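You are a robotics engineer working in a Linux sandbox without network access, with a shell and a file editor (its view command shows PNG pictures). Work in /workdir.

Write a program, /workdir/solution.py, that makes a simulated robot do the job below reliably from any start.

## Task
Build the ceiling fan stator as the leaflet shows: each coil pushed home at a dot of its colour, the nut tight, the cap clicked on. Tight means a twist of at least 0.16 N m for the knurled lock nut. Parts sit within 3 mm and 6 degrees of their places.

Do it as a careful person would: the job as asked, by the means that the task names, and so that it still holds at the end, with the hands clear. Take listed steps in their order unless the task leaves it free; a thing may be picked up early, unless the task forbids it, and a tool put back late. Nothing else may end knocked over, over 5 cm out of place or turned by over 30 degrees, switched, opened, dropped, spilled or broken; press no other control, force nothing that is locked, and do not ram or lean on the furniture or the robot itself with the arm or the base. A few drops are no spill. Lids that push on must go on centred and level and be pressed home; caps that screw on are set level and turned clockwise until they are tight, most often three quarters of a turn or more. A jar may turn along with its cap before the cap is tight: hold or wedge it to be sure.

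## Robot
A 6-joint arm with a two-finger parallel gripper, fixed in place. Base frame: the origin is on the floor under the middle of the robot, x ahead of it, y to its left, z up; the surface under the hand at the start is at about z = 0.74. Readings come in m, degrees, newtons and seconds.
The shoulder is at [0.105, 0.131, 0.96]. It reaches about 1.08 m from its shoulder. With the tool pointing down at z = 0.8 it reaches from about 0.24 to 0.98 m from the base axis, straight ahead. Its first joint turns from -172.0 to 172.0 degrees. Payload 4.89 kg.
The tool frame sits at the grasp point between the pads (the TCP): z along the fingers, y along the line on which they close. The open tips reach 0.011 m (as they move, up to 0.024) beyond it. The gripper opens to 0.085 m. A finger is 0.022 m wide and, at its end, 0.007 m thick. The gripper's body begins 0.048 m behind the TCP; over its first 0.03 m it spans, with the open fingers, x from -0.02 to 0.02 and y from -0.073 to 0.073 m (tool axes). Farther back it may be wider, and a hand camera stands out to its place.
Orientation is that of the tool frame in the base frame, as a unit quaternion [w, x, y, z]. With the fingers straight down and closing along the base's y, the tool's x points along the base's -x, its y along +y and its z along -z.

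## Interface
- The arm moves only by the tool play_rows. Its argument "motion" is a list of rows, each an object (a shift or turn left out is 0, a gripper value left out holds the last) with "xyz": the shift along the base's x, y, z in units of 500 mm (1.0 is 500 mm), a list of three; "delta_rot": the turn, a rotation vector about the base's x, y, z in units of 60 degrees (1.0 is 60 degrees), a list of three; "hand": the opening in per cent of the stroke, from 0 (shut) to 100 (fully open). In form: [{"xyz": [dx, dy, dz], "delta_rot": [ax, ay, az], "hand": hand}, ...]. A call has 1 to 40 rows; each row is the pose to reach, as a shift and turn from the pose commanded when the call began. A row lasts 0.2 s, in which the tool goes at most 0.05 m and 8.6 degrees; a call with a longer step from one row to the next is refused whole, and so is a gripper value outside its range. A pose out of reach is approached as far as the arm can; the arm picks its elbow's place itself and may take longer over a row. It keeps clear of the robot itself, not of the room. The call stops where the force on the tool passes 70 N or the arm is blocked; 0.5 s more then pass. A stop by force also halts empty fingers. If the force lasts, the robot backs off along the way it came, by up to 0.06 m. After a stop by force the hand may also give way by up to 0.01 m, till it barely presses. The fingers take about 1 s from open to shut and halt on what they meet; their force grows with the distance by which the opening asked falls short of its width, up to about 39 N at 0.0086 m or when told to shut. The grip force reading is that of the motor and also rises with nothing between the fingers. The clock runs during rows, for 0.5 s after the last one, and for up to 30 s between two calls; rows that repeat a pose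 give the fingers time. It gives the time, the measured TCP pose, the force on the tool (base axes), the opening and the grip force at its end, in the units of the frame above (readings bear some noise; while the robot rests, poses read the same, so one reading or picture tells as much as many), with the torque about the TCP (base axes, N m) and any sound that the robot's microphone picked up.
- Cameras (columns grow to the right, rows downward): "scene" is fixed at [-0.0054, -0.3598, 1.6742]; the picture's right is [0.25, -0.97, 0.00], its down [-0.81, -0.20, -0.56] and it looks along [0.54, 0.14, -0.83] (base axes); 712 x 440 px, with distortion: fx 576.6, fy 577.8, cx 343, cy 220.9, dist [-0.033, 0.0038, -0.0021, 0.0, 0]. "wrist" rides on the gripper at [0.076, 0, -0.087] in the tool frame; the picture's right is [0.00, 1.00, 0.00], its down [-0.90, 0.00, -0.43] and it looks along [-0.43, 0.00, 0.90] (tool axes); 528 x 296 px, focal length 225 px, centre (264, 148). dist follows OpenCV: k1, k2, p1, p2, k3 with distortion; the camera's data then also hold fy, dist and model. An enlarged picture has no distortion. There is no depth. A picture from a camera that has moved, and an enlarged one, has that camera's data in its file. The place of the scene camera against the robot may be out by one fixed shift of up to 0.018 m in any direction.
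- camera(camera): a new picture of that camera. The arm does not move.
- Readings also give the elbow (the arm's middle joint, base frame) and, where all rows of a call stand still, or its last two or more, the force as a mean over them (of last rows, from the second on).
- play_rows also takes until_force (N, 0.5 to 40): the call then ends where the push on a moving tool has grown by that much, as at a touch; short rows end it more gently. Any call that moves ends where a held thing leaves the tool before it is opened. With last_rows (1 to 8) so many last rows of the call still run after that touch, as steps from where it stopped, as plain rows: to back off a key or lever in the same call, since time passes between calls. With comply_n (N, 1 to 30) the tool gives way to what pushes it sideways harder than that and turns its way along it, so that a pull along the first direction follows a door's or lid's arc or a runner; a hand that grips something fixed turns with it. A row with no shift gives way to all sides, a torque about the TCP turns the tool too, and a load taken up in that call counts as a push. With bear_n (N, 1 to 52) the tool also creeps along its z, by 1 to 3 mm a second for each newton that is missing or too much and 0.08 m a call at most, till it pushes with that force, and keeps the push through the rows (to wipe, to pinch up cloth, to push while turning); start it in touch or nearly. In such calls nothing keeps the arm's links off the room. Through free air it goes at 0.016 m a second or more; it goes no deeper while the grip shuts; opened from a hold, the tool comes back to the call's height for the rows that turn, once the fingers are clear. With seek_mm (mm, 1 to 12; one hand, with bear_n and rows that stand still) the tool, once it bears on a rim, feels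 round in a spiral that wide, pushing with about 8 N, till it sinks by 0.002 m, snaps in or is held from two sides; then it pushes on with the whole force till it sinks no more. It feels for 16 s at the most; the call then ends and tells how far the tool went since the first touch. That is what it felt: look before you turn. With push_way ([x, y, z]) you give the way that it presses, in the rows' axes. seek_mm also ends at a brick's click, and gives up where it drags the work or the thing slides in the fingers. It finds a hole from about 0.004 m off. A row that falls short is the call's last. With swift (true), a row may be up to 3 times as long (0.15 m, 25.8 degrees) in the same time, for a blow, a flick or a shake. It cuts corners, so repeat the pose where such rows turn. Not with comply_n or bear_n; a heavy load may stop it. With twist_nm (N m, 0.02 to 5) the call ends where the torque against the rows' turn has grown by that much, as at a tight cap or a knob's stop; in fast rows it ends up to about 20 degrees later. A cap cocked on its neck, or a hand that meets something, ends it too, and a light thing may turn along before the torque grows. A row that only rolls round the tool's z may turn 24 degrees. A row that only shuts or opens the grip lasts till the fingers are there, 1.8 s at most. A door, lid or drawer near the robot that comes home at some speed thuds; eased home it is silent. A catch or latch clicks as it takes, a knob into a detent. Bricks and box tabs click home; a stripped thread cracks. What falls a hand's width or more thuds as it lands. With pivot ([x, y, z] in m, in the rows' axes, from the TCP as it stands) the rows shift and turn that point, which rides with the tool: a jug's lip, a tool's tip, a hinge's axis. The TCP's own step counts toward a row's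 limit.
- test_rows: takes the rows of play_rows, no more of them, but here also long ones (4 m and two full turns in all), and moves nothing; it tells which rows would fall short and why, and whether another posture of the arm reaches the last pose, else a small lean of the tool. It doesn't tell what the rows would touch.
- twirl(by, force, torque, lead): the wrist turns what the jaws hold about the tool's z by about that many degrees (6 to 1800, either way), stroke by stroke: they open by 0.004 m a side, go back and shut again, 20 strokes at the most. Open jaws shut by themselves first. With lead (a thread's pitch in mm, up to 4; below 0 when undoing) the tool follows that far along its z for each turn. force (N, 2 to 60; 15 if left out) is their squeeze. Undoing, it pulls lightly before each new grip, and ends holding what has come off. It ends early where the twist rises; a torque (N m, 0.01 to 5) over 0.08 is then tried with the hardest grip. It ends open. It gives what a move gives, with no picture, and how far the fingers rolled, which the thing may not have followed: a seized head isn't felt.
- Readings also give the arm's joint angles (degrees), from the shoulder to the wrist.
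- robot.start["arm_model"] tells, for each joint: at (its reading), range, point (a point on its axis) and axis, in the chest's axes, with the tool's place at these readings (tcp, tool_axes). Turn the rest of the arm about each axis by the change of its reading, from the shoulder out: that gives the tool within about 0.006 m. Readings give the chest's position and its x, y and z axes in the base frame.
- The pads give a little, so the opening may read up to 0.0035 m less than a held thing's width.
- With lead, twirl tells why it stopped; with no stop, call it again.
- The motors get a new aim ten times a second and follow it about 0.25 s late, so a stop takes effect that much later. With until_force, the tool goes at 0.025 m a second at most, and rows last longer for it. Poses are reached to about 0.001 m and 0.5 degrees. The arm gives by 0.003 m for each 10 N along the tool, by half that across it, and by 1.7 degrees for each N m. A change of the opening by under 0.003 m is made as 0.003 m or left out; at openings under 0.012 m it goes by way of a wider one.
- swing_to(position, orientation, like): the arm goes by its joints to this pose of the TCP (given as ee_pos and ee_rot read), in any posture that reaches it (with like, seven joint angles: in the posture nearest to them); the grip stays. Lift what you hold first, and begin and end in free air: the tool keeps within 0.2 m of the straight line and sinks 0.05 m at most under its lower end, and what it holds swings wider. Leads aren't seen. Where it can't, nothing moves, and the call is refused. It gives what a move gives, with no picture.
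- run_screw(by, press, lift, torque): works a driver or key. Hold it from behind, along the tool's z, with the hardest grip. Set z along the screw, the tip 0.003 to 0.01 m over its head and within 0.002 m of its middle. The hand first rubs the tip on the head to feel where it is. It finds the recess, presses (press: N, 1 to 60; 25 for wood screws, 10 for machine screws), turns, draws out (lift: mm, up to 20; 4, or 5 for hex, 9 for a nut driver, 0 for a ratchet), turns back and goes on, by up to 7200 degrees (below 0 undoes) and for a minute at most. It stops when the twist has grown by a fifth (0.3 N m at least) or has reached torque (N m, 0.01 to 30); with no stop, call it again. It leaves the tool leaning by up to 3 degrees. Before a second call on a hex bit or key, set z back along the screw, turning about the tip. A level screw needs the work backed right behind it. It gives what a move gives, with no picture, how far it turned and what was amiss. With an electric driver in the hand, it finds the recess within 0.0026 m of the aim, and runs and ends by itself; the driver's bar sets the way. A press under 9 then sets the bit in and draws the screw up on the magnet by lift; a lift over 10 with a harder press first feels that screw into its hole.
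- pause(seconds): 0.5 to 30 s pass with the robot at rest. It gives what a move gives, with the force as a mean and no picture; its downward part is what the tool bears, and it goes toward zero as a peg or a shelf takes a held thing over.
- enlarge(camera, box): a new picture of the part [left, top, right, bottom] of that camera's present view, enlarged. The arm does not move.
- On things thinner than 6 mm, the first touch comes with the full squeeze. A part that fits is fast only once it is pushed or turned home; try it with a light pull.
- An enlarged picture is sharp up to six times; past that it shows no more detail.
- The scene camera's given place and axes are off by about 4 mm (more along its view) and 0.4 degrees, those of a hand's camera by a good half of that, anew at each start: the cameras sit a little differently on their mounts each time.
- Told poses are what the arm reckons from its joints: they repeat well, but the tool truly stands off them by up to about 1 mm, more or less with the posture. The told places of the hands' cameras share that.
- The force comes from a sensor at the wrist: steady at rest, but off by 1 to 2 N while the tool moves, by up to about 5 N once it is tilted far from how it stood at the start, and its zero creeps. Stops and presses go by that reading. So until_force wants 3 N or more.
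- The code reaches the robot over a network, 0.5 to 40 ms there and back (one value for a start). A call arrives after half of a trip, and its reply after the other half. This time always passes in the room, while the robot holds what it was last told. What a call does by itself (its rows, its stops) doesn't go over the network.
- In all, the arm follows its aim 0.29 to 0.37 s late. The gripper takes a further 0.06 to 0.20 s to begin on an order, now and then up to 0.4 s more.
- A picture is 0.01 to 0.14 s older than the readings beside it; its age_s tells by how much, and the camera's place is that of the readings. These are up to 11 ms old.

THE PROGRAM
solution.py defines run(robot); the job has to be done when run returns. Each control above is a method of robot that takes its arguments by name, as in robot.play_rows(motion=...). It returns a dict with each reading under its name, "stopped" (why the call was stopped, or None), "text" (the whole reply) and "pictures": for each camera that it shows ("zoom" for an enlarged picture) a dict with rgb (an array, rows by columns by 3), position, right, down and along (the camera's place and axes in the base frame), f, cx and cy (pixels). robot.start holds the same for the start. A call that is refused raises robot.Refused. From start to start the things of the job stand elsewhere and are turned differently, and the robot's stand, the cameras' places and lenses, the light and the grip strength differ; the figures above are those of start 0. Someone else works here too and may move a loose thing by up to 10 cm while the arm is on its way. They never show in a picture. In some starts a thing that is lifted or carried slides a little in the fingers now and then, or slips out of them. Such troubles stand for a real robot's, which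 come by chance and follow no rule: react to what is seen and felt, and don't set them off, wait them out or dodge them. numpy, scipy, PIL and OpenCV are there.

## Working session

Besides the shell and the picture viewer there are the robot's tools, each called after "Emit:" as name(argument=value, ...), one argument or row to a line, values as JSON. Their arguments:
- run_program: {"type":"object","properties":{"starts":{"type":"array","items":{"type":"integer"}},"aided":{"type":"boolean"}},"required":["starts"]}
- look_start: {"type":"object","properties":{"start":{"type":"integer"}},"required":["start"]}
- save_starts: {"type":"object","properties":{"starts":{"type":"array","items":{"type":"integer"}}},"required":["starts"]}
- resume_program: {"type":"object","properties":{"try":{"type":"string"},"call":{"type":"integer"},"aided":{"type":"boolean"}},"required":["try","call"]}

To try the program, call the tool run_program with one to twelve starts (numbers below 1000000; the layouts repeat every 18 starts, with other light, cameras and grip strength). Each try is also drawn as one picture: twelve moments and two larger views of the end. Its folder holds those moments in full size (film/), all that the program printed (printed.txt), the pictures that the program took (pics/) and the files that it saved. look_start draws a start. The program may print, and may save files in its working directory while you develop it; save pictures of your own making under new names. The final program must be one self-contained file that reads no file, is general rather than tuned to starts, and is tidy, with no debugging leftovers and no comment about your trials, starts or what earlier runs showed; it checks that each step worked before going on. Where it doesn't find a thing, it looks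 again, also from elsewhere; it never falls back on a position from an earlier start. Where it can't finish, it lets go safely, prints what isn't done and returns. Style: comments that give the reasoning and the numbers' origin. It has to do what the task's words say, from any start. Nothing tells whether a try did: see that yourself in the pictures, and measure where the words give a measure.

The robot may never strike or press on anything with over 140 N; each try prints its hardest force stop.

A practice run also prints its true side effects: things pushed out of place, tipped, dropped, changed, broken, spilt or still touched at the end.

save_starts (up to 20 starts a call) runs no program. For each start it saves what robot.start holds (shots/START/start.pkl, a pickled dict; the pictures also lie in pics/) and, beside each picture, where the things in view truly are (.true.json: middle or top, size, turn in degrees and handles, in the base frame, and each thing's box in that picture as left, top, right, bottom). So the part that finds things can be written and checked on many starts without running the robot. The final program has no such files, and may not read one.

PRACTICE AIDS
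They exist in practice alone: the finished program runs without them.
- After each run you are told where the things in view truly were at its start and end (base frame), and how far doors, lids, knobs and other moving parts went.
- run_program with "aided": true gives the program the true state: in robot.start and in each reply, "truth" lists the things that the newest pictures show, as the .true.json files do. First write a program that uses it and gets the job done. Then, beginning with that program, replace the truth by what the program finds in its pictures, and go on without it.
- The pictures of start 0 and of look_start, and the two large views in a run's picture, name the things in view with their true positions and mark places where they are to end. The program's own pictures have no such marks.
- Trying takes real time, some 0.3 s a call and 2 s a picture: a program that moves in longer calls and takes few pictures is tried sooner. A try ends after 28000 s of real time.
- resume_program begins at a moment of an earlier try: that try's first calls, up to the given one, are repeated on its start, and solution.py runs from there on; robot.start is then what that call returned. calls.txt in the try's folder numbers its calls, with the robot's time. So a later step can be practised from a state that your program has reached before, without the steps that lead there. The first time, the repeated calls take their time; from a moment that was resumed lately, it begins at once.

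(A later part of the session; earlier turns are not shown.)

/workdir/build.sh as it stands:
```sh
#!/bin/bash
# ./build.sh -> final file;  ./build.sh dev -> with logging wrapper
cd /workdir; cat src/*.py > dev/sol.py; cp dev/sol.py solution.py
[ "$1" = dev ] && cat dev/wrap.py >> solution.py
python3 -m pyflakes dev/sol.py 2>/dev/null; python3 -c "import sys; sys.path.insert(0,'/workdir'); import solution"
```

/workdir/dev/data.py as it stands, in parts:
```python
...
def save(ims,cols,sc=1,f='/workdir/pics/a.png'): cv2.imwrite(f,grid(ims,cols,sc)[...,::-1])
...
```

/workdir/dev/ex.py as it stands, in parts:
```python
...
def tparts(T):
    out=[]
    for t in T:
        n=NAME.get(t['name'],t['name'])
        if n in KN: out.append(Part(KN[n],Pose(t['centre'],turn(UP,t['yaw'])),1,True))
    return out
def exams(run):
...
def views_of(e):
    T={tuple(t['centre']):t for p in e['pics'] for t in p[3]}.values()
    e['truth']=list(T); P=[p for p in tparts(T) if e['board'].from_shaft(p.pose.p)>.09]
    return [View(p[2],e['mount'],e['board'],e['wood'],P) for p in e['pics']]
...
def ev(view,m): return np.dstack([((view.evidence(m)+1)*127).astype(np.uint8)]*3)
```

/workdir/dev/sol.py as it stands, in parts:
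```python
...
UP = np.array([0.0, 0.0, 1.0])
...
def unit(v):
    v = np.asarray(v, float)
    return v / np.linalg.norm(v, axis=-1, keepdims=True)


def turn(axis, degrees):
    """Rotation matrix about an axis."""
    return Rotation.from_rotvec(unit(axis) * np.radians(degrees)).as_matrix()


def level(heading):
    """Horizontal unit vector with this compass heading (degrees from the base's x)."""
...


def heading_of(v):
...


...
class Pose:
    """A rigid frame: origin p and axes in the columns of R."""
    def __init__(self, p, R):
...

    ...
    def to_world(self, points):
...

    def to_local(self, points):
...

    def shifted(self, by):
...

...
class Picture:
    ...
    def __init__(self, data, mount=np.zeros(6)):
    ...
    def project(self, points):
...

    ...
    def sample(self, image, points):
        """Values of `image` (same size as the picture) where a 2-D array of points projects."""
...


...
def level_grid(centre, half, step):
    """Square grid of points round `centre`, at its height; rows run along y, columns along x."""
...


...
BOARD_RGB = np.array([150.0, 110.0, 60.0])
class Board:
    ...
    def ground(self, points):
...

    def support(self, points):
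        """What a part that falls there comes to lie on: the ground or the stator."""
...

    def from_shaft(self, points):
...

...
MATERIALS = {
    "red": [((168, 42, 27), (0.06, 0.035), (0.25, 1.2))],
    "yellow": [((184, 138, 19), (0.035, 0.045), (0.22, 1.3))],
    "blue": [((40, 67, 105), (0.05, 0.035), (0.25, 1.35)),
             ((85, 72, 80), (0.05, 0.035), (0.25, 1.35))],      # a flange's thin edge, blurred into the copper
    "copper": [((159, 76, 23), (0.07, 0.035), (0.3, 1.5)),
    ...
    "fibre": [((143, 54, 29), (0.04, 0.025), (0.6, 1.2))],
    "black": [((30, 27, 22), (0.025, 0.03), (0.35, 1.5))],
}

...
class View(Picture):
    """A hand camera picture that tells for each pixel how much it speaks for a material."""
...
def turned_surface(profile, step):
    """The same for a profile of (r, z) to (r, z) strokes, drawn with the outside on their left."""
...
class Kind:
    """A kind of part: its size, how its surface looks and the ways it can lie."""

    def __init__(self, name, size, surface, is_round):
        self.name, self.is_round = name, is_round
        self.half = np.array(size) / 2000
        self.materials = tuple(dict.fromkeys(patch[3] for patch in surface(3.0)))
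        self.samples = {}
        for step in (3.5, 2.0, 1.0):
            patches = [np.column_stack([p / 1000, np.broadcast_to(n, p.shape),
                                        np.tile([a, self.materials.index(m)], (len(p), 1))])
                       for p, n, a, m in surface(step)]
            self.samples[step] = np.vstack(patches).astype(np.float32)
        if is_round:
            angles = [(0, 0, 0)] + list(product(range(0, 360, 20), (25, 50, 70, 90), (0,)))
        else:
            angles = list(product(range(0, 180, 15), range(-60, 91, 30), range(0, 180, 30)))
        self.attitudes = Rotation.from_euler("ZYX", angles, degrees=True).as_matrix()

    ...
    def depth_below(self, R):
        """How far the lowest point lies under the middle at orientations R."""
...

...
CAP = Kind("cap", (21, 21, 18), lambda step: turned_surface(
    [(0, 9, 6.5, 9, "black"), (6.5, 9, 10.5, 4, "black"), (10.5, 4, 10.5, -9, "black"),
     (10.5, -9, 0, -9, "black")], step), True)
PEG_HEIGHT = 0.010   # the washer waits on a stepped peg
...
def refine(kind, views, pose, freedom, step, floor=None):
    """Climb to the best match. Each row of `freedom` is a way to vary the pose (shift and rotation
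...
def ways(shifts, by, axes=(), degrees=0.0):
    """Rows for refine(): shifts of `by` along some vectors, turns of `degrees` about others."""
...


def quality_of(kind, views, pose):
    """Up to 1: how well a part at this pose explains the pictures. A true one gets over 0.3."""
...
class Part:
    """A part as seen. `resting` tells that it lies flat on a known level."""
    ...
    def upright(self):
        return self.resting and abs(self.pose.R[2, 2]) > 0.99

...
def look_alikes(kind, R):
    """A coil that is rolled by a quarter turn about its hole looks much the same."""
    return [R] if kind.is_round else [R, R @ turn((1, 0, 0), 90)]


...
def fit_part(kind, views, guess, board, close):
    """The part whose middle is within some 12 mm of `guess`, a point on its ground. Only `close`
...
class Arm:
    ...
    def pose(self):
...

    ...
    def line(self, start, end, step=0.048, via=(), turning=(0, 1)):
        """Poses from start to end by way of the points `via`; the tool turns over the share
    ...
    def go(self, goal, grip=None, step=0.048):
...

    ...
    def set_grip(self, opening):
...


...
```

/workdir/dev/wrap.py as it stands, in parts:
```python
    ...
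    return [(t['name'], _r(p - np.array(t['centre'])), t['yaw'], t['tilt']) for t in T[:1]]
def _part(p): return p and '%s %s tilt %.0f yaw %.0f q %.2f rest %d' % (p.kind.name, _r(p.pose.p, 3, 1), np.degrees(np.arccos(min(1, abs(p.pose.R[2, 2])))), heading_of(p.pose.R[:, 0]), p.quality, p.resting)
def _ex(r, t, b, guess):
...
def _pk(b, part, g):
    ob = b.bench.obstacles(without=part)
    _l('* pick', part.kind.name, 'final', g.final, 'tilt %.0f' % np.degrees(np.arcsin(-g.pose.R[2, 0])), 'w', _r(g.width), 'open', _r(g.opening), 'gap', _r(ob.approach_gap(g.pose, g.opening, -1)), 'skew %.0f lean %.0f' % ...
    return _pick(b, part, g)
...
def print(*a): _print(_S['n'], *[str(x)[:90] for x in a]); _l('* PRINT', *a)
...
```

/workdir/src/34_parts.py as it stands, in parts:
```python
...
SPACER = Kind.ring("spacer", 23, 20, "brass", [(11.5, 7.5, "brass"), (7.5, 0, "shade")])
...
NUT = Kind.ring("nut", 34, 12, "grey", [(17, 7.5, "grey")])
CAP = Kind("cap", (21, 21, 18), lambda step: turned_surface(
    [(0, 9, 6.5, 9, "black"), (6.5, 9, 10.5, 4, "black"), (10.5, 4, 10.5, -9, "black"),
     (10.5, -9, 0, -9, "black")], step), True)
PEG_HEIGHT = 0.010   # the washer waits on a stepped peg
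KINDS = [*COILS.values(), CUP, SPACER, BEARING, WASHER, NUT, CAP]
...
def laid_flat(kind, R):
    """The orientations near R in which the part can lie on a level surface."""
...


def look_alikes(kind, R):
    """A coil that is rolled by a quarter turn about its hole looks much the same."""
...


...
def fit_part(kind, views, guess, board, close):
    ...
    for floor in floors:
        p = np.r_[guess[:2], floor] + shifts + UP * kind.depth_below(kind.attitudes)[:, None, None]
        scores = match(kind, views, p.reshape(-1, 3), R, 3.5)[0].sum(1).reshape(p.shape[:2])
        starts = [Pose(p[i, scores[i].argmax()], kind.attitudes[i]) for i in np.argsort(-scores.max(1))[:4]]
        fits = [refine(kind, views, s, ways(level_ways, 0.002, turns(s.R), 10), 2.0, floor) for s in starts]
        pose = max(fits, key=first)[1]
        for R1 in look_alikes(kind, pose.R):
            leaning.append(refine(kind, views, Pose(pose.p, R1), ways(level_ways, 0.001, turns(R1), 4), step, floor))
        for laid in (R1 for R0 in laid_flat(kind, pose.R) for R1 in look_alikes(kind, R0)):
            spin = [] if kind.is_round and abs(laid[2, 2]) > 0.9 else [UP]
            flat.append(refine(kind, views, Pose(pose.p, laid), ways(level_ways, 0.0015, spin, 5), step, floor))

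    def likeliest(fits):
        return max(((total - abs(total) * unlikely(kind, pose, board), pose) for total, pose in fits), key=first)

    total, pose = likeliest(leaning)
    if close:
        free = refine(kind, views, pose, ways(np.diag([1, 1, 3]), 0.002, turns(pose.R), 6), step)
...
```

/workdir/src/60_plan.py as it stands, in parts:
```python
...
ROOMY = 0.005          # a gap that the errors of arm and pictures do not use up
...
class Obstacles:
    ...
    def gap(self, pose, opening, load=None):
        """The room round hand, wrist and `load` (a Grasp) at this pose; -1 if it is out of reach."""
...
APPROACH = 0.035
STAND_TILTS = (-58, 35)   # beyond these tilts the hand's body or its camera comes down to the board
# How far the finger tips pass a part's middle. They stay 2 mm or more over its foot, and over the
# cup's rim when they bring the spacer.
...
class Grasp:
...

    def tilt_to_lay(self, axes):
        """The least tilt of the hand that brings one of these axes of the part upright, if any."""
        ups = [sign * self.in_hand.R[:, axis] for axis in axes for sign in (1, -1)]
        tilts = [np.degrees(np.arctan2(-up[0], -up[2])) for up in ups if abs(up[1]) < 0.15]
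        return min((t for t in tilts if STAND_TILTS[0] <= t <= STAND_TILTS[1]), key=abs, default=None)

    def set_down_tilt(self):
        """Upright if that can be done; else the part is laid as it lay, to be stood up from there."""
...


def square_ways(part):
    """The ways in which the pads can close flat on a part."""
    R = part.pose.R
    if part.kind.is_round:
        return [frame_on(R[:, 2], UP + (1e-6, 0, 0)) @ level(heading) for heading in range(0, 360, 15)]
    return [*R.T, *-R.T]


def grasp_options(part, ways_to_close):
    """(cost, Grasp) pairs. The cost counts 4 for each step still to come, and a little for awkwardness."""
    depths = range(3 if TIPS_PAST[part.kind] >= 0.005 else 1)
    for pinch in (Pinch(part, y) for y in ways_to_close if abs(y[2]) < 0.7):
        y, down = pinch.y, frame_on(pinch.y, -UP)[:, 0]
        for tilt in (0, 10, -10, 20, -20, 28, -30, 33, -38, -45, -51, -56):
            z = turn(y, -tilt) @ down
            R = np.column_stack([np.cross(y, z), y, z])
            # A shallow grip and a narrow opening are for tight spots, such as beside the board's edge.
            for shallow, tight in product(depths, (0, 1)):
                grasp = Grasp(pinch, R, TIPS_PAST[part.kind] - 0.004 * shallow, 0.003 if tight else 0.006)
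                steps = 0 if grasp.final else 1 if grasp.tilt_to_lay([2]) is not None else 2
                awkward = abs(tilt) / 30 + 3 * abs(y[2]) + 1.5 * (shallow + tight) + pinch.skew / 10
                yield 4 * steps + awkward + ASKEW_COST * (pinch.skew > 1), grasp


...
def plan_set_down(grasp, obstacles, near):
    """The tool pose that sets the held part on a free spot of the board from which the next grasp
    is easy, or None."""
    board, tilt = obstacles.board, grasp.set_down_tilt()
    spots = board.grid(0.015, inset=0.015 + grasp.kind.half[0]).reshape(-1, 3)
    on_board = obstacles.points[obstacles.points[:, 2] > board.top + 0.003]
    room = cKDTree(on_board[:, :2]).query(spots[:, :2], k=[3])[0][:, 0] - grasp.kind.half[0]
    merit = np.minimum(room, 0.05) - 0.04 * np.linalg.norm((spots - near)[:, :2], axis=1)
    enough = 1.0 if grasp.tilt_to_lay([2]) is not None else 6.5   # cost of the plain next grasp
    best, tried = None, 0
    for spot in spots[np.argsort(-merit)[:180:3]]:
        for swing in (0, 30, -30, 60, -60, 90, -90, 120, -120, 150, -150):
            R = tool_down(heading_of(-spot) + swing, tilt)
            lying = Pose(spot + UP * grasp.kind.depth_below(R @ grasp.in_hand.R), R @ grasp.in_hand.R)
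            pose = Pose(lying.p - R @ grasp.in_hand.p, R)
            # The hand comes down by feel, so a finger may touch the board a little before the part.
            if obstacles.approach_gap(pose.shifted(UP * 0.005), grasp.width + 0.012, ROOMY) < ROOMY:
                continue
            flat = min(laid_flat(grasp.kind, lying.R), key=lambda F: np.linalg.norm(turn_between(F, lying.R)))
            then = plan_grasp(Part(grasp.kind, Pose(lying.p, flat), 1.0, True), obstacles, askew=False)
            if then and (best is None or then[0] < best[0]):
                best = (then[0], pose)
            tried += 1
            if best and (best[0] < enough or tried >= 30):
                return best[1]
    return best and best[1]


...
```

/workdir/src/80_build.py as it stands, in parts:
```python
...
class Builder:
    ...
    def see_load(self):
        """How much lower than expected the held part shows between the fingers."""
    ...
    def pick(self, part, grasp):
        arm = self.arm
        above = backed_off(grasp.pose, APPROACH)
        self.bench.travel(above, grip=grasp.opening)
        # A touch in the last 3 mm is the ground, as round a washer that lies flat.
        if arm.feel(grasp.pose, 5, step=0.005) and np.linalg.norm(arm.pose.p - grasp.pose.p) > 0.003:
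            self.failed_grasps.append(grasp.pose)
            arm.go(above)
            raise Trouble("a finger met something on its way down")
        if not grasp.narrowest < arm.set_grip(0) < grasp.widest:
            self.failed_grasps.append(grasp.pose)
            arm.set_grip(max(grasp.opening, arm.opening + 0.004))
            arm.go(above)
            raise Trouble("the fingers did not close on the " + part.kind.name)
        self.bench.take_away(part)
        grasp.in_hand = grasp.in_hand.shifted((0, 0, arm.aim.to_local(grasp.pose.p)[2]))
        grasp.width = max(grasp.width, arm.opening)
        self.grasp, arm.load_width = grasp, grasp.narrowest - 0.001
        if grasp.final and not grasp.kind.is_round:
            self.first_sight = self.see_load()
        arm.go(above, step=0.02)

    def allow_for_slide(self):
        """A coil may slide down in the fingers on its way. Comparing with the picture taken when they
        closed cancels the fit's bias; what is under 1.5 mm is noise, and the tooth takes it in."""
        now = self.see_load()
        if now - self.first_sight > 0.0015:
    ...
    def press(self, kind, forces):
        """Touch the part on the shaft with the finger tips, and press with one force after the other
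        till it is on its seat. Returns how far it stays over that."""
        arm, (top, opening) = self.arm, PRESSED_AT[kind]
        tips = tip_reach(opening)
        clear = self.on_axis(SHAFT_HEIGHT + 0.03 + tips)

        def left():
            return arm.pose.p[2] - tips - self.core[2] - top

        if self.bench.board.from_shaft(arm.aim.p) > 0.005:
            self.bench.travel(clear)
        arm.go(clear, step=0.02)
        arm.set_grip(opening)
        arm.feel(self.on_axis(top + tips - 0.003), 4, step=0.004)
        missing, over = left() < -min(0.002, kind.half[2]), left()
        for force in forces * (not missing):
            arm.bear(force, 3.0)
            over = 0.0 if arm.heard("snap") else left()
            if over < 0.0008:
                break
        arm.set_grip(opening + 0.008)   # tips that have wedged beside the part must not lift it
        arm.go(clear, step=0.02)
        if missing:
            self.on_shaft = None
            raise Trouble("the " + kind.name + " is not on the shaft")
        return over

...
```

View /workdir/pics/a.png

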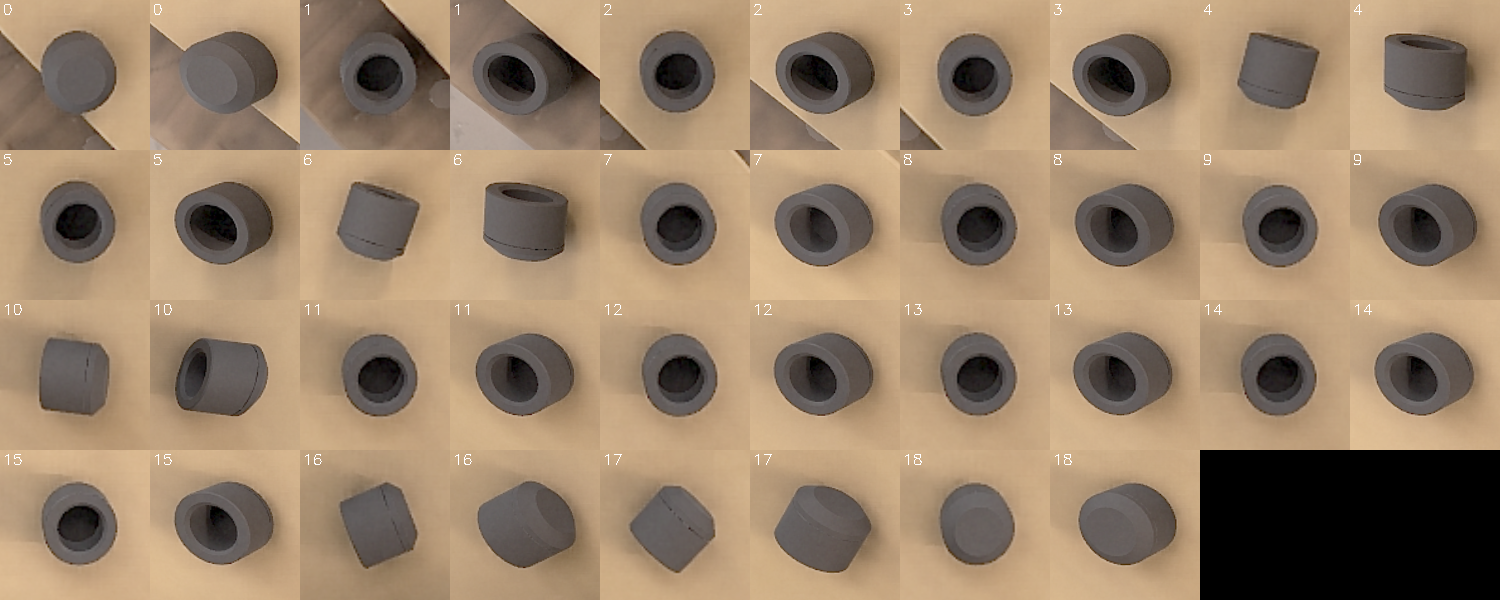

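```bash
cd /workdir && cat > /tmp/c2.py <<'E'
import sys; sys.path.insert(0,'/workdir/dev')
from ex import *
E=[e for e in exams('018_start23') if e['kind'] is CAP]
for i in (0,1,2,7,8,11,13,18):
    e=E[i]; V=views_of(e); p=e['res'][0].copy(); p[2]=e['board'].ground(p)+.018
    for v in (V[0],V[2]):
        rgb=(v.rgb*(BOARD_RGB/v.wood)).astype(np.float32)
        g=level_grid(p,.010,.0005); r=np.linalg.norm((g-p)[...,:2],axis=-1); s=v.sample(rgb,g)
        print(i,[ (np.percentile(s[(r>=a)&(r<b)].sum(-1),(15,50,85)).round().astype(int).tolist()) for a,b in ((0,.003),(.003,.0055),(.0075,.0095))], np.median(s[r<.004],0).round())
E
python3 /tmp/c2.py
```

```text
0 [[106, 108, 111], [106, 108, 111], [82, 109, 128]] [41. 36. 30.]
0 [[116, 118, 120], [116, 118, 120], [88, 119, 164]] [46. 39. 32.]
1 [[4, 8, 13], [4, 16, 60], [99, 105, 110]] [4. 3. 3.]
1 [[2, 5, 32], [2, 14, 46], [106, 114, 118]] [3. 2. 1.]
2 [[2, 6, 10], [4, 14, 57], [88, 105, 114]] [3. 2. 2.]
2 [[2, 7, 32], [2, 13, 49], [101, 117, 122]] [4. 3. 2.]
7 [[13, 18, 21], [9, 15, 37], [82, 106, 111]] [7. 6. 5.]
7 [[17, 27, 47], [21, 42, 53], [89, 107, 110]] [12. 10.  8.]
8 [[14, 17, 20], [7, 14, 48], [83, 103, 108]] [7. 6. 5.]
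8 [[11, 20, 42], [13, 38, 49], [85, 101, 105]] [10.  8.  6.]
11 [[13, 17, 20], [6, 13, 43], [84, 103, 109]] [6. 5. 4.]
11 [[15, 28, 43], [13, 41, 50], [76, 102, 108]] [12. 10.  8.]
13 [[14, 18, 21], [6, 18, 47], [82, 104, 109]] [7. 6. 5.]
13 [[13, 24, 44], [14, 41, 51], [83, 103, 107]] [11.  9.  7.]
18 [[106, 108, 110], [106, 108, 110], [76, 102, 122]] [42. 37. 30.]
18 [[103, 104, 106], [103, 105, 107], [86, 115, 246]] [41. 35. 29.]
```

```bash
cd /workdir && cp -r src /tmp/src_018 && python3 - <<'E'
import re
def sub(f,a,b):
    s=open(f).read(); assert s.count(a)==1,(f,a,s.count(a)); open(f,'w').write(s.replace(a,b))
f='src/34_parts.py'
sub(f,'''    "black": [((30, 27, 22), (0.025, 0.03), (0.35, 1.5))],
''','''    "black": [((30, 27, 22), (0.025, 0.03), (0.45, 1.6))],
    "bore": [((12, 10, 8), (0.05, 0.05), (0.15, 1.6))],
''')
sub(f,'''    def __init__(self, name, size, surface, is_round):
        self.name, self.is_round = name, is_round
''','''    def __init__(self, name, size, surface, is_round, tops=(UP, -UP)):
        self.name, self.is_round = name, is_round
        self.tops = tops   # the directions in its own frame of which one has to point up on the stator
''')
sub(f,'''     (10.5, -9, 0, -9, "black")], step), True)''','''     (10.5, -9, 6.5, -9, "black"), (6.5, -9, 0, -9, "bore")], step), True, [UP])''')
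sub(f,'''        return self.resting and abs(self.pose.R[2, 2]) > 0.99''','''        return self.resting and any(self.pose.R[2] @ top > 0.99 for top in self.kind.tops)''')
sub(f,'''    """A coil that is rolled by a quarter turn about its hole looks much the same."""
    return [R] if kind.is_round else [R, R @ turn((1, 0, 0), 90)]''','''    """A coil that is rolled by a quarter turn about its hole looks much the same, and so does the
    cap the other way round."""
    if kind.is_round and kind is not CAP:
        return [R]
    return [R, R @ turn((1, 0, 0), 180 if kind is CAP else 90)]''')
sub(f,'''            angles = [(0, 0, 0)] + list(product(range(0, 360, 20), (25, 50, 70, 90), (0,)))
''','''            angles = [(0, 0, 0), (0, 180, 0), *product(range(0, 360, 20), (25, 50, 70, 90), (0,))]
''')
E
./build.sh dev; cat > /tmp/c3.py <<'E'
import os; os.environ['OMP_NUM_THREADS']='1'; os.environ['OPENBLAS_NUM_THREADS']='1'
import sys; sys.path.insert(0,'/workdir/dev')
from ex import *
import sol
for run in sorted(r.split('/')[-2] for r in glob.glob('/workdir/runs/01[678]*/rec.pkl')):
    try: E=[e for e in exams(run) if e['kind'] is CAP]
    except Exception as x: continue
    for i,e in enumerate(E):
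        V=views_of(e); b=e['board']; g=e['res'][0] if e['res'] else e['guess']
        p=fit_part(CAP,V,np.r_[g[:2],b.support(g)],b,True)
        fl=p.pose.p[2]-CAP.depth_below(p.pose.R)
        a=refine(CAP,V,p.pose,ways(np.eye(3)[:2],.001),1.0,fl)[0]
        c=refine(CAP,V,Pose(p.pose.p,p.pose.R@turn((1,0,0),180)),ways(np.eye(3)[:2],.001),1.0,fl)[0]
        print(run,i,'tilt %.0f hd %.0f q %.2f (was %s) rest %d flip ratio %.2f'%(np.degrees(np.arccos(np.clip(p.pose.R[2,2],-1,1))),heading_of(p.pose.R[:,2]),p.quality,e['res'] and round(e['res'][2],2),p.resting,c/a), ((p.pose.p-g)*1000).round(1))
E
python3 /tmp/c3.py
```

```text
017_start0 0 tilt 90 hd -166 q 0.45 (was 0.5) rest 1 flip ratio 0.88 [0.6 0.7 1.5]
017_start13 0 tilt 0 hd -4 q 0.63 (was 0.74) rest 1 flip ratio -0.02 [-0.1 -0.   0. ]
017_start3 0 tilt 0 hd 168 q 0.65 (was 0.75) rest 1 flip ratio -0.00 [-0.1  0.   0. ]
017_start9 0 tilt 0 hd -126 q 0.61 (was 0.66) rest 1 flip ratio -0.08 [-0. -0.  0.]
018_start23 0 tilt 0 hd 175 q 0.62 (was 0.79) rest 1 flip ratio -0.01 [-0.1 -0.1  0. ]
018_start23 1 tilt 180 hd 53 q 0.76 (was 0.55) rest 1 flip ratio 0.46 [0.6 1.1 0. ]
018_start23 2 tilt 180 hd 62 q 0.57 (was 0.41) rest 1 flip ratio 0.37 [ 0.3  1.2 -1.5]
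018_start23 3 tilt 180 hd 92 q 0.58 (was 0.4) rest 1 flip ratio 0.36 [-0.5  0.4 -1.5]
018_start23 4 tilt 90 hd 85 q 0.54 (was 0.7) rest 1 flip ratio 0.99 [0.2 2.1 0. ]
018_start23 5 tilt 180 hd 79 q 0.58 (was 0.4) rest 1 flip ratio 0.34 [ 0.2  1.3 -1.5]
018_start23 6 tilt 90 hd -106 q 0.58 (was 0.73) rest 1 flip ratio 0.98 [0.  0.5 0. ]
018_start23 7 tilt 180 hd -112 q 0.71 (was 0.66) rest 1 flip ratio 0.65 [-1.1  0.9  0. ]
018_start23 8 tilt 180 hd 110 q 0.71 (was 0.63) rest 1 flip ratio 0.60 [-1.  1. -0.]
018_start23 9 tilt 180 hd -10 q 0.72 (was 0.62) rest 1 flip ratio 0.58 [-0.5  1.3 -1.5]
018_start23 10 tilt 90 hd 85 q 0.70 (was 0.8) rest 1 flip ratio 0.88 [ 0.3 -0.1 -0. ]
018_start23 11 tilt 180 hd -42 q 0.72 (was 0.6) rest 1 flip ratio 0.58 [-1.   1.1 -0. ]
018_start23 12 tilt 180 hd -34 q 0.72 (was 0.62) rest 1 flip ratio 0.59 [-1.2  1.1 -0. ]
018_start23 13 tilt 180 hd 148 q 0.73 (was 0.64) rest 1 flip ratio 0.61 [-1.3  0.8 -0. ]
018_start23 14 tilt 180 hd 69 q 0.71 (was 0.64) rest 1 flip ratio 0.63 [-1.2  1.  -0.1]
018_start23 15 tilt 180 hd -111 q 0.71 (was 0.66) rest 1 flip ratio 0.66 [-1.3  1.  -0.1]
018_start23 16 tilt 0 hd -176 q 0.61 (was 0.79) rest 1 flip ratio 0.06 [ 0.2 -0.1 -1.6]
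018_start23 17 tilt 90 hd 141 q 0.69 (was 0.86) rest 1 flip ratio 0.74 [-0.2 -0.1 -0.1]
018_start23 18 tilt 0 hd -14 q 0.69 (was 0.84) rest 1 flip ratio 0.07 [-0.2 -0.1 -0.1]
018_start24 0 tilt 0 hd -3 q 0.62 (was 0.68) rest 1 flip ratio -0.06 [-0. -0.  0.]
018_start25 0 tilt 0 hd -15 q 0.66 (was 0.74) rest 1 flip ratio -0.02 [-0. -0.  0.]
018_start28 0 tilt 0 hd -145 q 0.60 (was 0.7) rest 1 flip ratio -0.09 [ 0.6 -0.3 -1.5]
018_start28 1 tilt 90 hd 144 q 0.51 (was 0.65) rest 1 flip ratio 0.97 [-2.4  1.6  0. ]
018_start28 2 tilt 0 hd -137 q 0.61 (was 0.72) rest 1 flip ratio -0.09 [-0.1 -0.   0. ]
018_start29 0 tilt 0 hd 112 q 0.77 (was 0.83) rest 1 flip ratio 0.12 [-0.1 -0.   0. ]
018_start30 0 tilt 0 hd -2 q 0.63 (was 0.69) rest 1 flip ratio -0.04 [-0.1 -0.   0. ]
018_start32 0 tilt 0 hd 80 q 0.56 (was 0.7) rest 1 flip ratio -0.16 [-0.1 -0.   0. ]
018_start37 0 tilt 0 hd 42 q 0.57 (was 0.69) rest 1 flip ratio -0.17 [-0.  -0.1  0. ]
018_start38 0 tilt 0 hd -146 q 0.69 (was 0.78) rest 1 flip ratio 0.03 [-0.  0.  0.]
018_start52 0 tilt 0 hd 168 q 0.57 (was 0.62) rest 1 flip ratio -0.14 [-0.1  0.   0. ]
```

```bash
cd /workdir && cat > /tmp/c4.py <<'E'
import os; os.environ['OMP_NUM_THREADS']='1'; os.environ['OPENBLAS_NUM_THREADS']='1'
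import sys; sys.path.insert(0,'/workdir/dev')
from ex import *
def cviews(e):
    views_of(e); P=[p for p in tparts(e['truth']) if e['board'].from_shaft(p.pose.p)>.09]+[Part(CAP,Pose(e['guess'],np.eye(3)),1,True)]
    return [View(p[2],e['mount'],e['board'],e['wood'],P) for p in e['pics']]
def draw(v,im,pose):
    k=4; big=cv2.resize(im,None,fx=k,fy=k,interpolation=cv2.INTER_LINEAR); a=np.linspace(0,2*np.pi,40)
    for r,z,col in ((.007,.009,(0,255,0)),(.0105,.0045,(0,255,0)),(.0105,-.009,(255,0,0))):
        q=(v.project(pose.to_world(np.c_[r*np.cos(a),r*np.sin(a),np.full(40,z)]))+.5)*k-.5
        cv2.polylines(big,[np.rint(q*16).astype(np.int32)],False,col,1,cv2.LINE_AA,4)
    c=(v.project(pose.p)+.5)*k; r=.02*v.f[0]/v.pose.to_local(pose.p)[2]*k
    return cv2.resize(cv2.getRectSubPix(big,(int(2*r),int(2*r)),tuple(c)),(160,160),interpolation=cv2.INTER_AREA)
if __name__=='__main__':
    ims=[]
    for run,idx in (('018_start23',(4,6,10,16,17)),('017_start0',(0,)),('018_start28',(0,1))):
        E=[e for e in exams(run) if e['kind'] is CAP]
        for i in idx:
            e=E[i]; V=cviews(e); b=e['board']; g=e['res'][0]
            p=fit_part(CAP,V,np.r_[g[:2],b.support(g)],b,True)
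            print(run,i,'tilt %.0f hd %.0f q %.2f'%(np.degrees(np.arccos(np.clip(p.pose.R[2,2],-1,1))),heading_of(p.pose.R[:,2]),p.quality))
            ims+=[draw(V[0],(255*(V[0].rgb/255.)**.55).astype(np.uint8),p.pose),draw(V[0],ev(V[0],'black'),p.pose),draw(V[2],(255*(V[2].rgb/255.)**.55).astype(np.uint8),p.pose),draw(V[2],ev(V[2],'black'),p.pose)]
    save(ims,8)
E
python3 /tmp/c4.py
```

```text
018_start23 4 tilt 90 hd -102 q 0.68
018_start23 6 tilt 90 hd -106 q 0.71
018_start23 10 tilt 90 hd 85 q 0.80
018_start23 16 tilt 0 hd 132 q 0.76
018_start23 17 tilt 90 hd 140 q 0.86
017_start0 0 tilt 90 hd -167 q 0.55
018_start28 0 tilt 0 hd -50 q 0.73
018_start28 1 tilt 90 hd 145 q 0.61
```

View /workdir/pics/a.png

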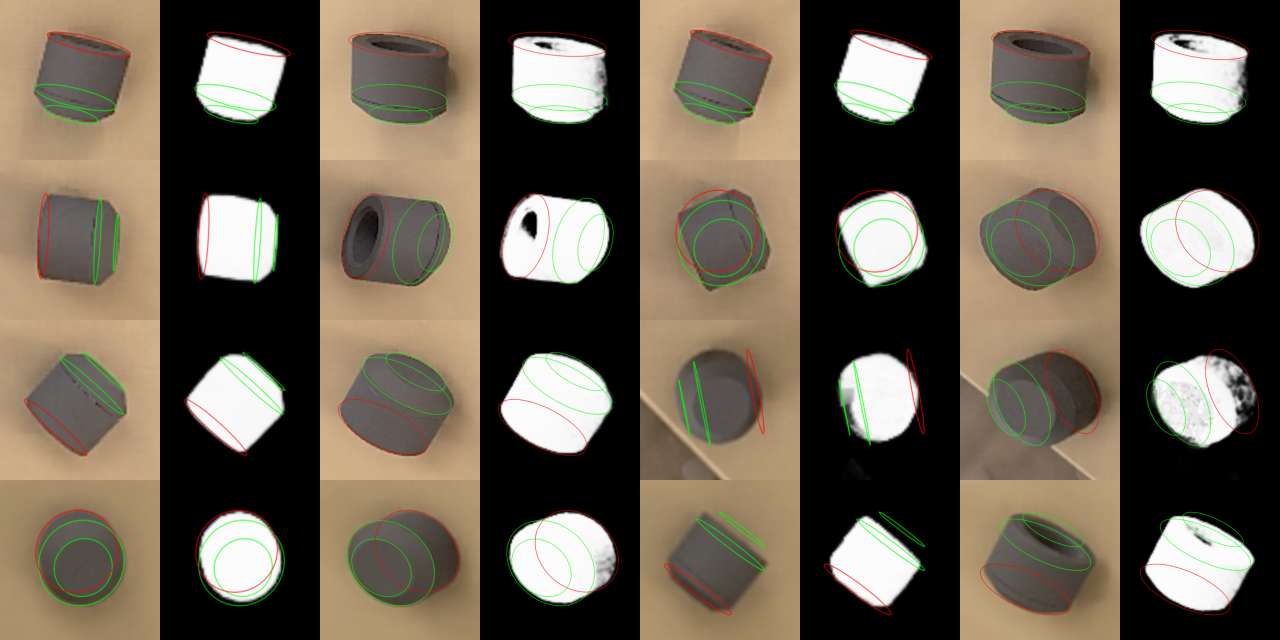

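```bash
cd /workdir && cat > /tmp/c5.py <<'E'
import sys; sys.path.insert(0,'/tmp')
from c4 import *
import sol
ATT=[np.eye(3),turn((1,0,0),180)]+[turn(UP,h)@turn((0,1,0),90) for h in range(0,360,30)]
def cases():
    for run in sorted(r.split('/')[-2] for r in glob.glob('/workdir/runs/01[678]*/rec.pkl')):
        try: E=[e for e in exams(run) if e['kind'] is CAP]
        except Exception as x: continue
        for i,e in enumerate(E):
            if run=='018_start23' and i in (3,9,11,12,13,14,15): continue
            yield run,i,e
def table(K):
  for run,i,e in cases():
    V=cviews(e); b=e['board']; g=e['res'][0]; fl=float(b.ground(g))
    F=[refine(K,V,Pose(g,R),ways(np.eye(3)[:2],.0015,[UP] if j>1 else [],10),1.0,fl) for j,R in enumerate(ATT)]
    s=np.array([f[0] for f in F]); j=2+s[2:].argmax(); h=heading_of(F[j][1].R[:,2])
    opp=max(f[0] for f in F[2:] if level(h)@f[1].R[:,2]<.5)
    print(run,i,'up %.2f down %.2f side %.2f (hd %.0f) other side %.2f  q %.2f'%(s[0]/s.max(),s[1]/s.max(),s[j]/s.max(),h,opp/s.max(),quality_of(K,V,F[s.argmax()][1])))
if __name__=='__main__':
    table(CAP)
    # colours on the upright cap's side
    for run,i,e in cases():
        if i or run=='018_start23': continue
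        V=cviews(e); v=V[2]; g=e['res'][0].copy(); g[2]=e['board'].ground(g)+.009
        S=CAP.samples[1.0]; P=S[:,:3]+g; ok=((unit(v.pose.p-P)*S[:,3:6]).sum(1)>.3)&(np.abs(S[:,5])<.1)&(S[:,2]>-.007)
        rgb=cv2.GaussianBlur((v.rgb*(BOARD_RGB/v.wood)).astype(np.float32),(0,0),1); c=v.sample(rgb,P[ok][None])[0]; o=np.argsort(c.sum(1)); n=len(o)
        print(run,[c[o[a*n//4:(a+1)*n//4]].mean(0).round().tolist() for a in range(4)])
E
python3 /tmp/c5.py
```

```text
017_start0 0 up 0.95 down -0.18 side 1.00 (hd -167) other side 0.90  q 0.55
017_start13 0 up 1.00 down 0.09 side 0.95 (hd 110) other side 0.92  q 0.75
017_start3 0 up 1.00 down 0.09 side 0.93 (hd -162) other side 0.91  q 0.76
017_start9 0 up 1.00 down 0.01 side 0.95 (hd -110) other side 0.92  q 0.69
018_start23 0 up 1.00 down 0.14 side 0.93 (hd 137) other side 0.91  q 0.80
018_start23 1 up 0.52 down 1.00 side 0.54 (hd 97) other side 0.54  q 0.87
018_start23 2 up 0.47 down 1.00 side 0.47 (hd 26) other side 0.47  q 0.68
018_start23 4 up 0.95 down 0.02 side 1.00 (hd 165) other side 0.98  q 0.70
018_start23 5 up 0.44 down 1.00 side 0.47 (hd 25) other side 0.46  q 0.70
018_start23 6 up 0.94 down 0.06 side 1.00 (hd 161) other side 1.00  q 0.73
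018_start23 7 up 0.70 down 1.00 side 0.67 (hd 119) other side 0.66  q 0.80
018_start23 8 up 0.65 down 1.00 side 0.62 (hd 122) other side 0.61  q 0.81
018_start23 10 up 0.91 down 0.10 side 1.00 (hd 85) other side 0.92  q 0.80
018_start23 16 up 0.93 down 0.19 side 1.00 (hd 116) other side 0.94  q 0.81
018_start23 17 up 0.91 down 0.21 side 1.00 (hd 140) other side 0.91  q 0.86
018_start23 18 up 1.00 down 0.17 side 0.91 (hd -169) other side 0.90  q 0.85
018_start24 0 up 1.00 down 0.04 side 0.90 (hd 125) other side 0.89  q 0.71
018_start25 0 up 1.00 down 0.07 side 0.91 (hd -164) other side 0.88  q 0.77
018_start28 0 up 1.00 down 0.04 side 0.93 (hd -135) other side 0.91  q 0.73
018_start28 1 up 0.98 down -0.01 side 1.00 (hd -129) other side 0.98  q 0.65
018_start28 2 up 1.00 down 0.04 side 0.93 (hd -164) other side 0.90  q 0.73
018_start29 0 up 1.00 down 0.17 side 0.90 (hd -169) other side 0.89  q 0.84
018_start30 0 up 1.00 down 0.04 side 0.93 (hd -108) other side 0.91  q 0.72
018_start32 0 up 1.00 down 0.05 side 0.97 (hd -166) other side 0.95  q 0.72
018_start37 0 up 1.00 down 0.00 side 0.96 (hd -172) other side 0.95  q 0.70
018_start38 0 up 1.00 down 0.11 side 0.92 (hd -164) other side 0.90  q 0.79
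018_start52 0 up 1.00 down -0.03 side 0.92 (hd -166) other side 0.92  q 0.66
017_start0 [[16.0, 11.0, 6.0], [18.0, 12.0, 7.0], [20.0, 14.0, 9.0], [23.0, 18.0, 12.0]]
017_start13 [[20.0, 15.0, 9.0], [23.0, 18.0, 12.0], [26.0, 21.0, 14.0], [31.0, 25.0, 18.0]]
017_start3 [[28.0, 22.0, 16.0], [30.0, 24.0, 17.0], [32.0, 27.0, 20.0], [39.0, 34.0, 28.0]]
017_start9 [[20.0, 14.0, 10.0], [23.0, 18.0, 12.0], [29.0, 25.0, 19.0], [42.0, 37.0, 30.0]]
018_start24 [[24.0, 18.0, 12.0], [27.0, 21.0, 14.0], [31.0, 25.0, 19.0], [42.0, 37.0, 30.0]]
018_start25 [[26.0, 20.0, 14.0], [29.0, 23.0, 16.0], [31.0, 26.0, 19.0], [40.0, 36.0, 29.0]]
018_start28 [[22.0, 16.0, 11.0], [26.0, 20.0, 14.0], [32.0, 26.0, 20.0], [42.0, 36.0, 29.0]]
018_start29 [[23.0, 19.0, 14.0], [25.0, 21.0, 16.0], [29.0, 26.0, 21.0], [39.0, 36.0, 30.0]]
018_start30 [[20.0, 15.0, 11.0], [24.0, 19.0, 15.0], [34.0, 29.0, 24.0], [47.0, 42.0, 34.0]]
018_start32 [[17.0, 12.0, 7.0], [19.0, 14.0, 9.0], [20.0, 15.0, 9.0], [22.0, 16.0, 11.0]]
018_start37 [[18.0, 13.0, 8.0], [20.0, 15.0, 9.0], [22.0, 16.0, 10.0], [25.0, 19.0, 12.0]]
018_start38 [[23.0, 18.0, 12.0], [26.0, 21.0, 15.0], [29.0, 24.0, 19.0], [36.0, 32.0, 26.0]]
018_start52 [[23.0, 17.0, 12.0], [25.0, 20.0, 14.0], [31.0, 27.0, 21.0], [45.0, 40.0, 33.0]]
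```

```bash
cd /workdir && cat > /tmp/c6.py <<'E'
import sys; sys.path.insert(0,'/tmp')
from c5 import *
TR={('018_start23',1):'d',('018_start23',2):'d',('018_start23',5):'d',('018_start23',7):'d',('018_start23',8):'d',('018_start23',4):-102,('018_start23',6):-106,('018_start23',10):85,('018_start23',16):116,('018_start23',17):140,('018_start28',1):-38}
C=list(cases())
def score(r,h,rt,hc,shades,bore=6.5):
    MATERIALS['black']=shades
    K=Kind('cap',(21,21,18),lambda step: turned_surface([(0,h,rt,h,'black'),(rt,h,r,h-hc,'black'),(r,h-hc,r,-h,'black'),(r,-h,bore,-h,'black'),(bore,-h,0,-h,'bore')],step),True,[UP])
    out=[];Q=[]
    for run,i,e in C:
        V=e.setdefault('V',None) or cviews(e); e['V']=V
        for v in V: v.maps={}
        b=e['board']; g=e['res'][0]; fl=float(b.ground(g)); t=TR.get((run,i),'u')
        F=[refine(K,V,Pose(g,R),ways(np.eye(3)[:2],.0015,[UP] if j>1 else [],10),1.0,fl) for j,R in enumerate(ATT)]
        want=UP if t=='u' else -UP if t=='d' else level(t)
        good=[f for f in F if f[1].R[:,2]@want>.9]; bad=[f[0] for f in F if f[1].R[:,2]@want<=.9]
        out.append((t,max(bad)/max(f[0] for f in good) if good else 9)); Q.append(quality_of(K,V,max(F,key=first)[1]))
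    print(r,h,rt,hc,len(shades),'up worst %.2f mean %.2f'%(max(x for t,x in out if t=='u'),np.mean([x for t,x in out if t=='u'])),'side',[round(float(x),2) for t,x in out if t not in('u','d')],'q %.2f %.2f'%(min(Q),np.mean(Q)),flush=True)
one=[((30,27,22),(.025,.03),(.45,1.6))]; two=[((36,32,26),(.025,.03),(.5,1.4)),((21,15,9),(.025,.03),(.7,1.5))]
score(10.5,9,6.5,5,one); score(10.5,9,6.5,5,two); score(10,8.7,6.7,4,two); score(9.7,8.4,6.7,3.7,two); score(9.4,8.1,6.5,3.5,two)
E
python3 /tmp/c6.py
```

```text
10.5 9 6.5 5 1 up worst 1.05 mean 0.94 side [1.02, 1.0, 0.92, 0.94, 0.91, 1.04] q 0.55 0.75
10.5 9 6.5 5 2 up worst 0.93 mean 0.91 side [1.02, 0.99, 0.91, 0.93, 0.9, 1.03] q 0.73 0.83
10 8.7 6.7 4 2 up worst 0.94 mean 0.90 side [1.03, 1.0, 0.93, 0.93, 0.9, 1.03] q 0.72 0.90
9.7 8.4 6.7 3.7 2 up worst 0.96 mean 0.92 side [1.05, 1.02, 0.95, 0.94, 0.92, 1.04] q 0.70 0.93
9.4 8.1 6.5 3.5 2 up worst 0.98 mean 0.95 side [1.08, 1.04, 0.97, 0.97, 0.95, 1.06] q 0.67 0.94
```

```bash
cd /workdir && sed -i '$d' /tmp/c6.py && cat >> /tmp/c6.py <<'E'
for g in (2.2,2.8,3.3):
    MATERIALS['bore']=[((12,10,8),(.04,.04),(.15,g))]; score(10.3,8.9,6.7,4.5,two)
E
python3 /tmp/c6.py
```

```text
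10.3 8.9 6.7 4.5 2 up worst 0.93 mean 0.92 side [0.97, 0.96, 0.91, 0.94, 0.94, 0.98] q 0.74 0.87
10.3 8.9 6.7 4.5 2 up worst 0.95 mean 0.93 side [0.96, 0.96, 0.9, 0.97, 0.94, 0.96] q 0.74 0.87
10.3 8.9 6.7 4.5 2 up worst 0.95 mean 0.93 side [0.96, 0.96, 0.9, 0.97, 0.95, 0.96] q 0.74 0.87
```

```bash
cd /workdir && cat > dev/sub.py <<'E'
def sub(f,a,b):
    f='/workdir/src/'+f; s=open(f).read(); assert s.count(a)==1,(f,a,s.count(a)); open(f,'w').write(s.replace(a,b))
E
python3 - <<'E'
import sys; sys.path.insert(0,'dev')
from sub import sub
f='34_parts.py'
sub(f,'''    "black": [((30, 27, 22), (0.025, 0.03), (0.45, 1.6))],
    "bore": [((12, 10, 8), (0.05, 0.05), (0.15, 1.6))],
''','''    "black": [((36, 32, 26), (0.025, 0.03), (0.5, 1.4)),
              ((21, 15, 9), (0.025, 0.03), (0.7, 1.5))],        # its sides, lit by the wood
    "bore": [((12, 10, 8), (0.04, 0.04), (0.15, 2.2))],
''')
s=open('src/'+f).read()
a=s.index('CAP = Kind("cap"'); b=s.index('PEG_HEIGHT =')
s=s[:a]+'''CAP_PROFILE = [(0, 8.9, 6.7, 8.9, "black"), (6.7, 8.9, 10.3, 4.4, "black"), (10.3, 4.4, 10.3, -8.9, "black"),
               (10.3, -8.9, 6.5, -8.9, "black"), (6.5, -8.9, 0, -8.9, "bore")]
CAP = Kind("cap", (21, 21, 18), lambda step: turned_surface(CAP_PROFILE, step), True, tops=[UP])
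'''+s[b:]
open('src/'+f,'w').write(s)
sub(f,'''    """A coil that is rolled by a quarter turn about its hole looks much the same, and so does the
    cap the other way round."""
    if kind.is_round and kind is not CAP:
        return [R]
    return [R, R @ turn((1, 0, 0), 180 if kind is CAP else 90)]''','''    """A coil that is rolled by a quarter turn about its hole looks much the same."""
    return [R] if kind.is_round else [R, R @ turn((1, 0, 0), 90)]''')
sub(f,'''        for laid in (R1 for R0 in laid_flat(kind, pose.R) for R1 in look_alikes(kind, R0)):
''','''        rests = [R1 for R0 in laid_flat(kind, pose.R) for R1 in look_alikes(kind, R0)]
        if kind is CAP and close:   # as high as wide, it has much the same outline however it lies
            rests = [R1 for R1 in kind.attitudes if not 0.01 < abs(R1[2, 2]) < 0.99]
        for laid in rests:
''')
f='60_plan.py'
s=open('src/'+f).read()
a=s.index('    def tilt_to_lay'); b=s.index('def square_ways')
s=s[:a]+'''    def tilt_to_lay(self, ups):
        """The least tilt of the hand that makes one of these directions of the part point up, if any."""
        ups = [self.in_hand.R @ up for up in ups]
        tilts = [np.degrees(np.arctan2(-up[0], -up[2])) for up in ups if abs(up[1]) < 0.15]
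        return min((t for t in tilts if STAND_TILTS[0] <= t <= STAND_TILTS[1]), key=abs, default=None)

    def set_down_plan(self):
        """(grasps still needed after this one, tilt of the hand) for setting the part down: upright
        if that can be done, else on a side to be stood up from there, else as it lay."""
        for grasps, ups in ((1, self.kind.tops), (2, SIDES)):
            tilt = self.tilt_to_lay(ups)
            if tilt is not None:
                return grasps, tilt
        return 3, np.clip(np.degrees(np.arcsin(-self.pose.R[2, 0])), *STAND_TILTS)


'''+s[b:]
open('src/'+f,'w').write(s)
sub(f,'''# How far the finger tips pass''','''SIDES = [level(heading) for heading in (0, 90, 180, 270)]
# How far the finger tips pass''')
sub(f,'''steps = 0 if grasp.final else 1 if grasp.tilt_to_lay([2]) is not None else 2''','''steps = 0 if grasp.final else grasp.set_down_plan()[0]''')
sub(f,'''    board, tilt = obstacles.board, grasp.set_down_tilt()
''','''    board, (grasps, tilt) = obstacles.board, grasp.set_down_plan()
''')
sub(f,'''    enough = 1.0 if grasp.tilt_to_lay([2]) is not None else 6.5   # cost of the plain next grasp''','''    enough = 1.0 + 5.5 * (grasps - 1)   # the cost of a plain next grasp''')
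f='80_build.py'
sub(f,'''        arm.set_grip(opening + 0.008)   # tips that have wedged beside the part must not lift it
''','''        if kind is SPACER:
            arm.set_grip(opening + 0.008)   # tips that have slid off its thin wall must not lift it
''')
sub(f,'''            self.first_sight = self.see_load()
        arm.go(above, step=0.02)
''','''            self.first_sight = self.see_load()
        # Straight up if there is room, so that a part that slips falls back where it lay.
        lifted, obstacles = arm.aim.shifted(UP * APPROACH), self.bench.obstacles()
        room = [min(obstacles.gap(pose, grasp.width, grasp) for pose in arm.line(arm.aim, end, 0.012))
                for end in (lifted, above)]
        arm.go(lifted if room[0] >= min(room[1], ROOMY) - 0.001 else above, step=0.02)
''')
E
sed -i "s/g.set_down_tilt()/g.set_down_plan()[1]/; s/np.arccos(min(1, abs(p.pose.R\[2, 2\])))/np.arccos(np.clip(p.pose.R[2, 2] if p.kind is CAP else abs(p.pose.R[2, 2]), -1, 1))/" dev/wrap.py
./build.sh dev; python3 /tmp/c4.py; grep -n "set_down_tilt\|tilt_to_lay" -r src dev/wrap.py
```

```text
018_start23 4 tilt 90 hd -104 q 0.85
018_start23 6 tilt 90 hd -107 q 0.88
018_start23 10 tilt 90 hd 84 q 0.90
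018_start23 16 tilt 90 hd 115 q 0.89
018_start23 17 tilt 90 hd 140 q 0.92
017_start0 0 tilt 0 hd 0 q 0.79
018_start28 0 tilt 0 hd 0 q 0.87
018_start28 1 tilt 90 hd -40 q 0.76
src/60_plan.py:127:    def tilt_to_lay(self, ups):
src/60_plan.py:137:            tilt = self.tilt_to_lay(ups)
```

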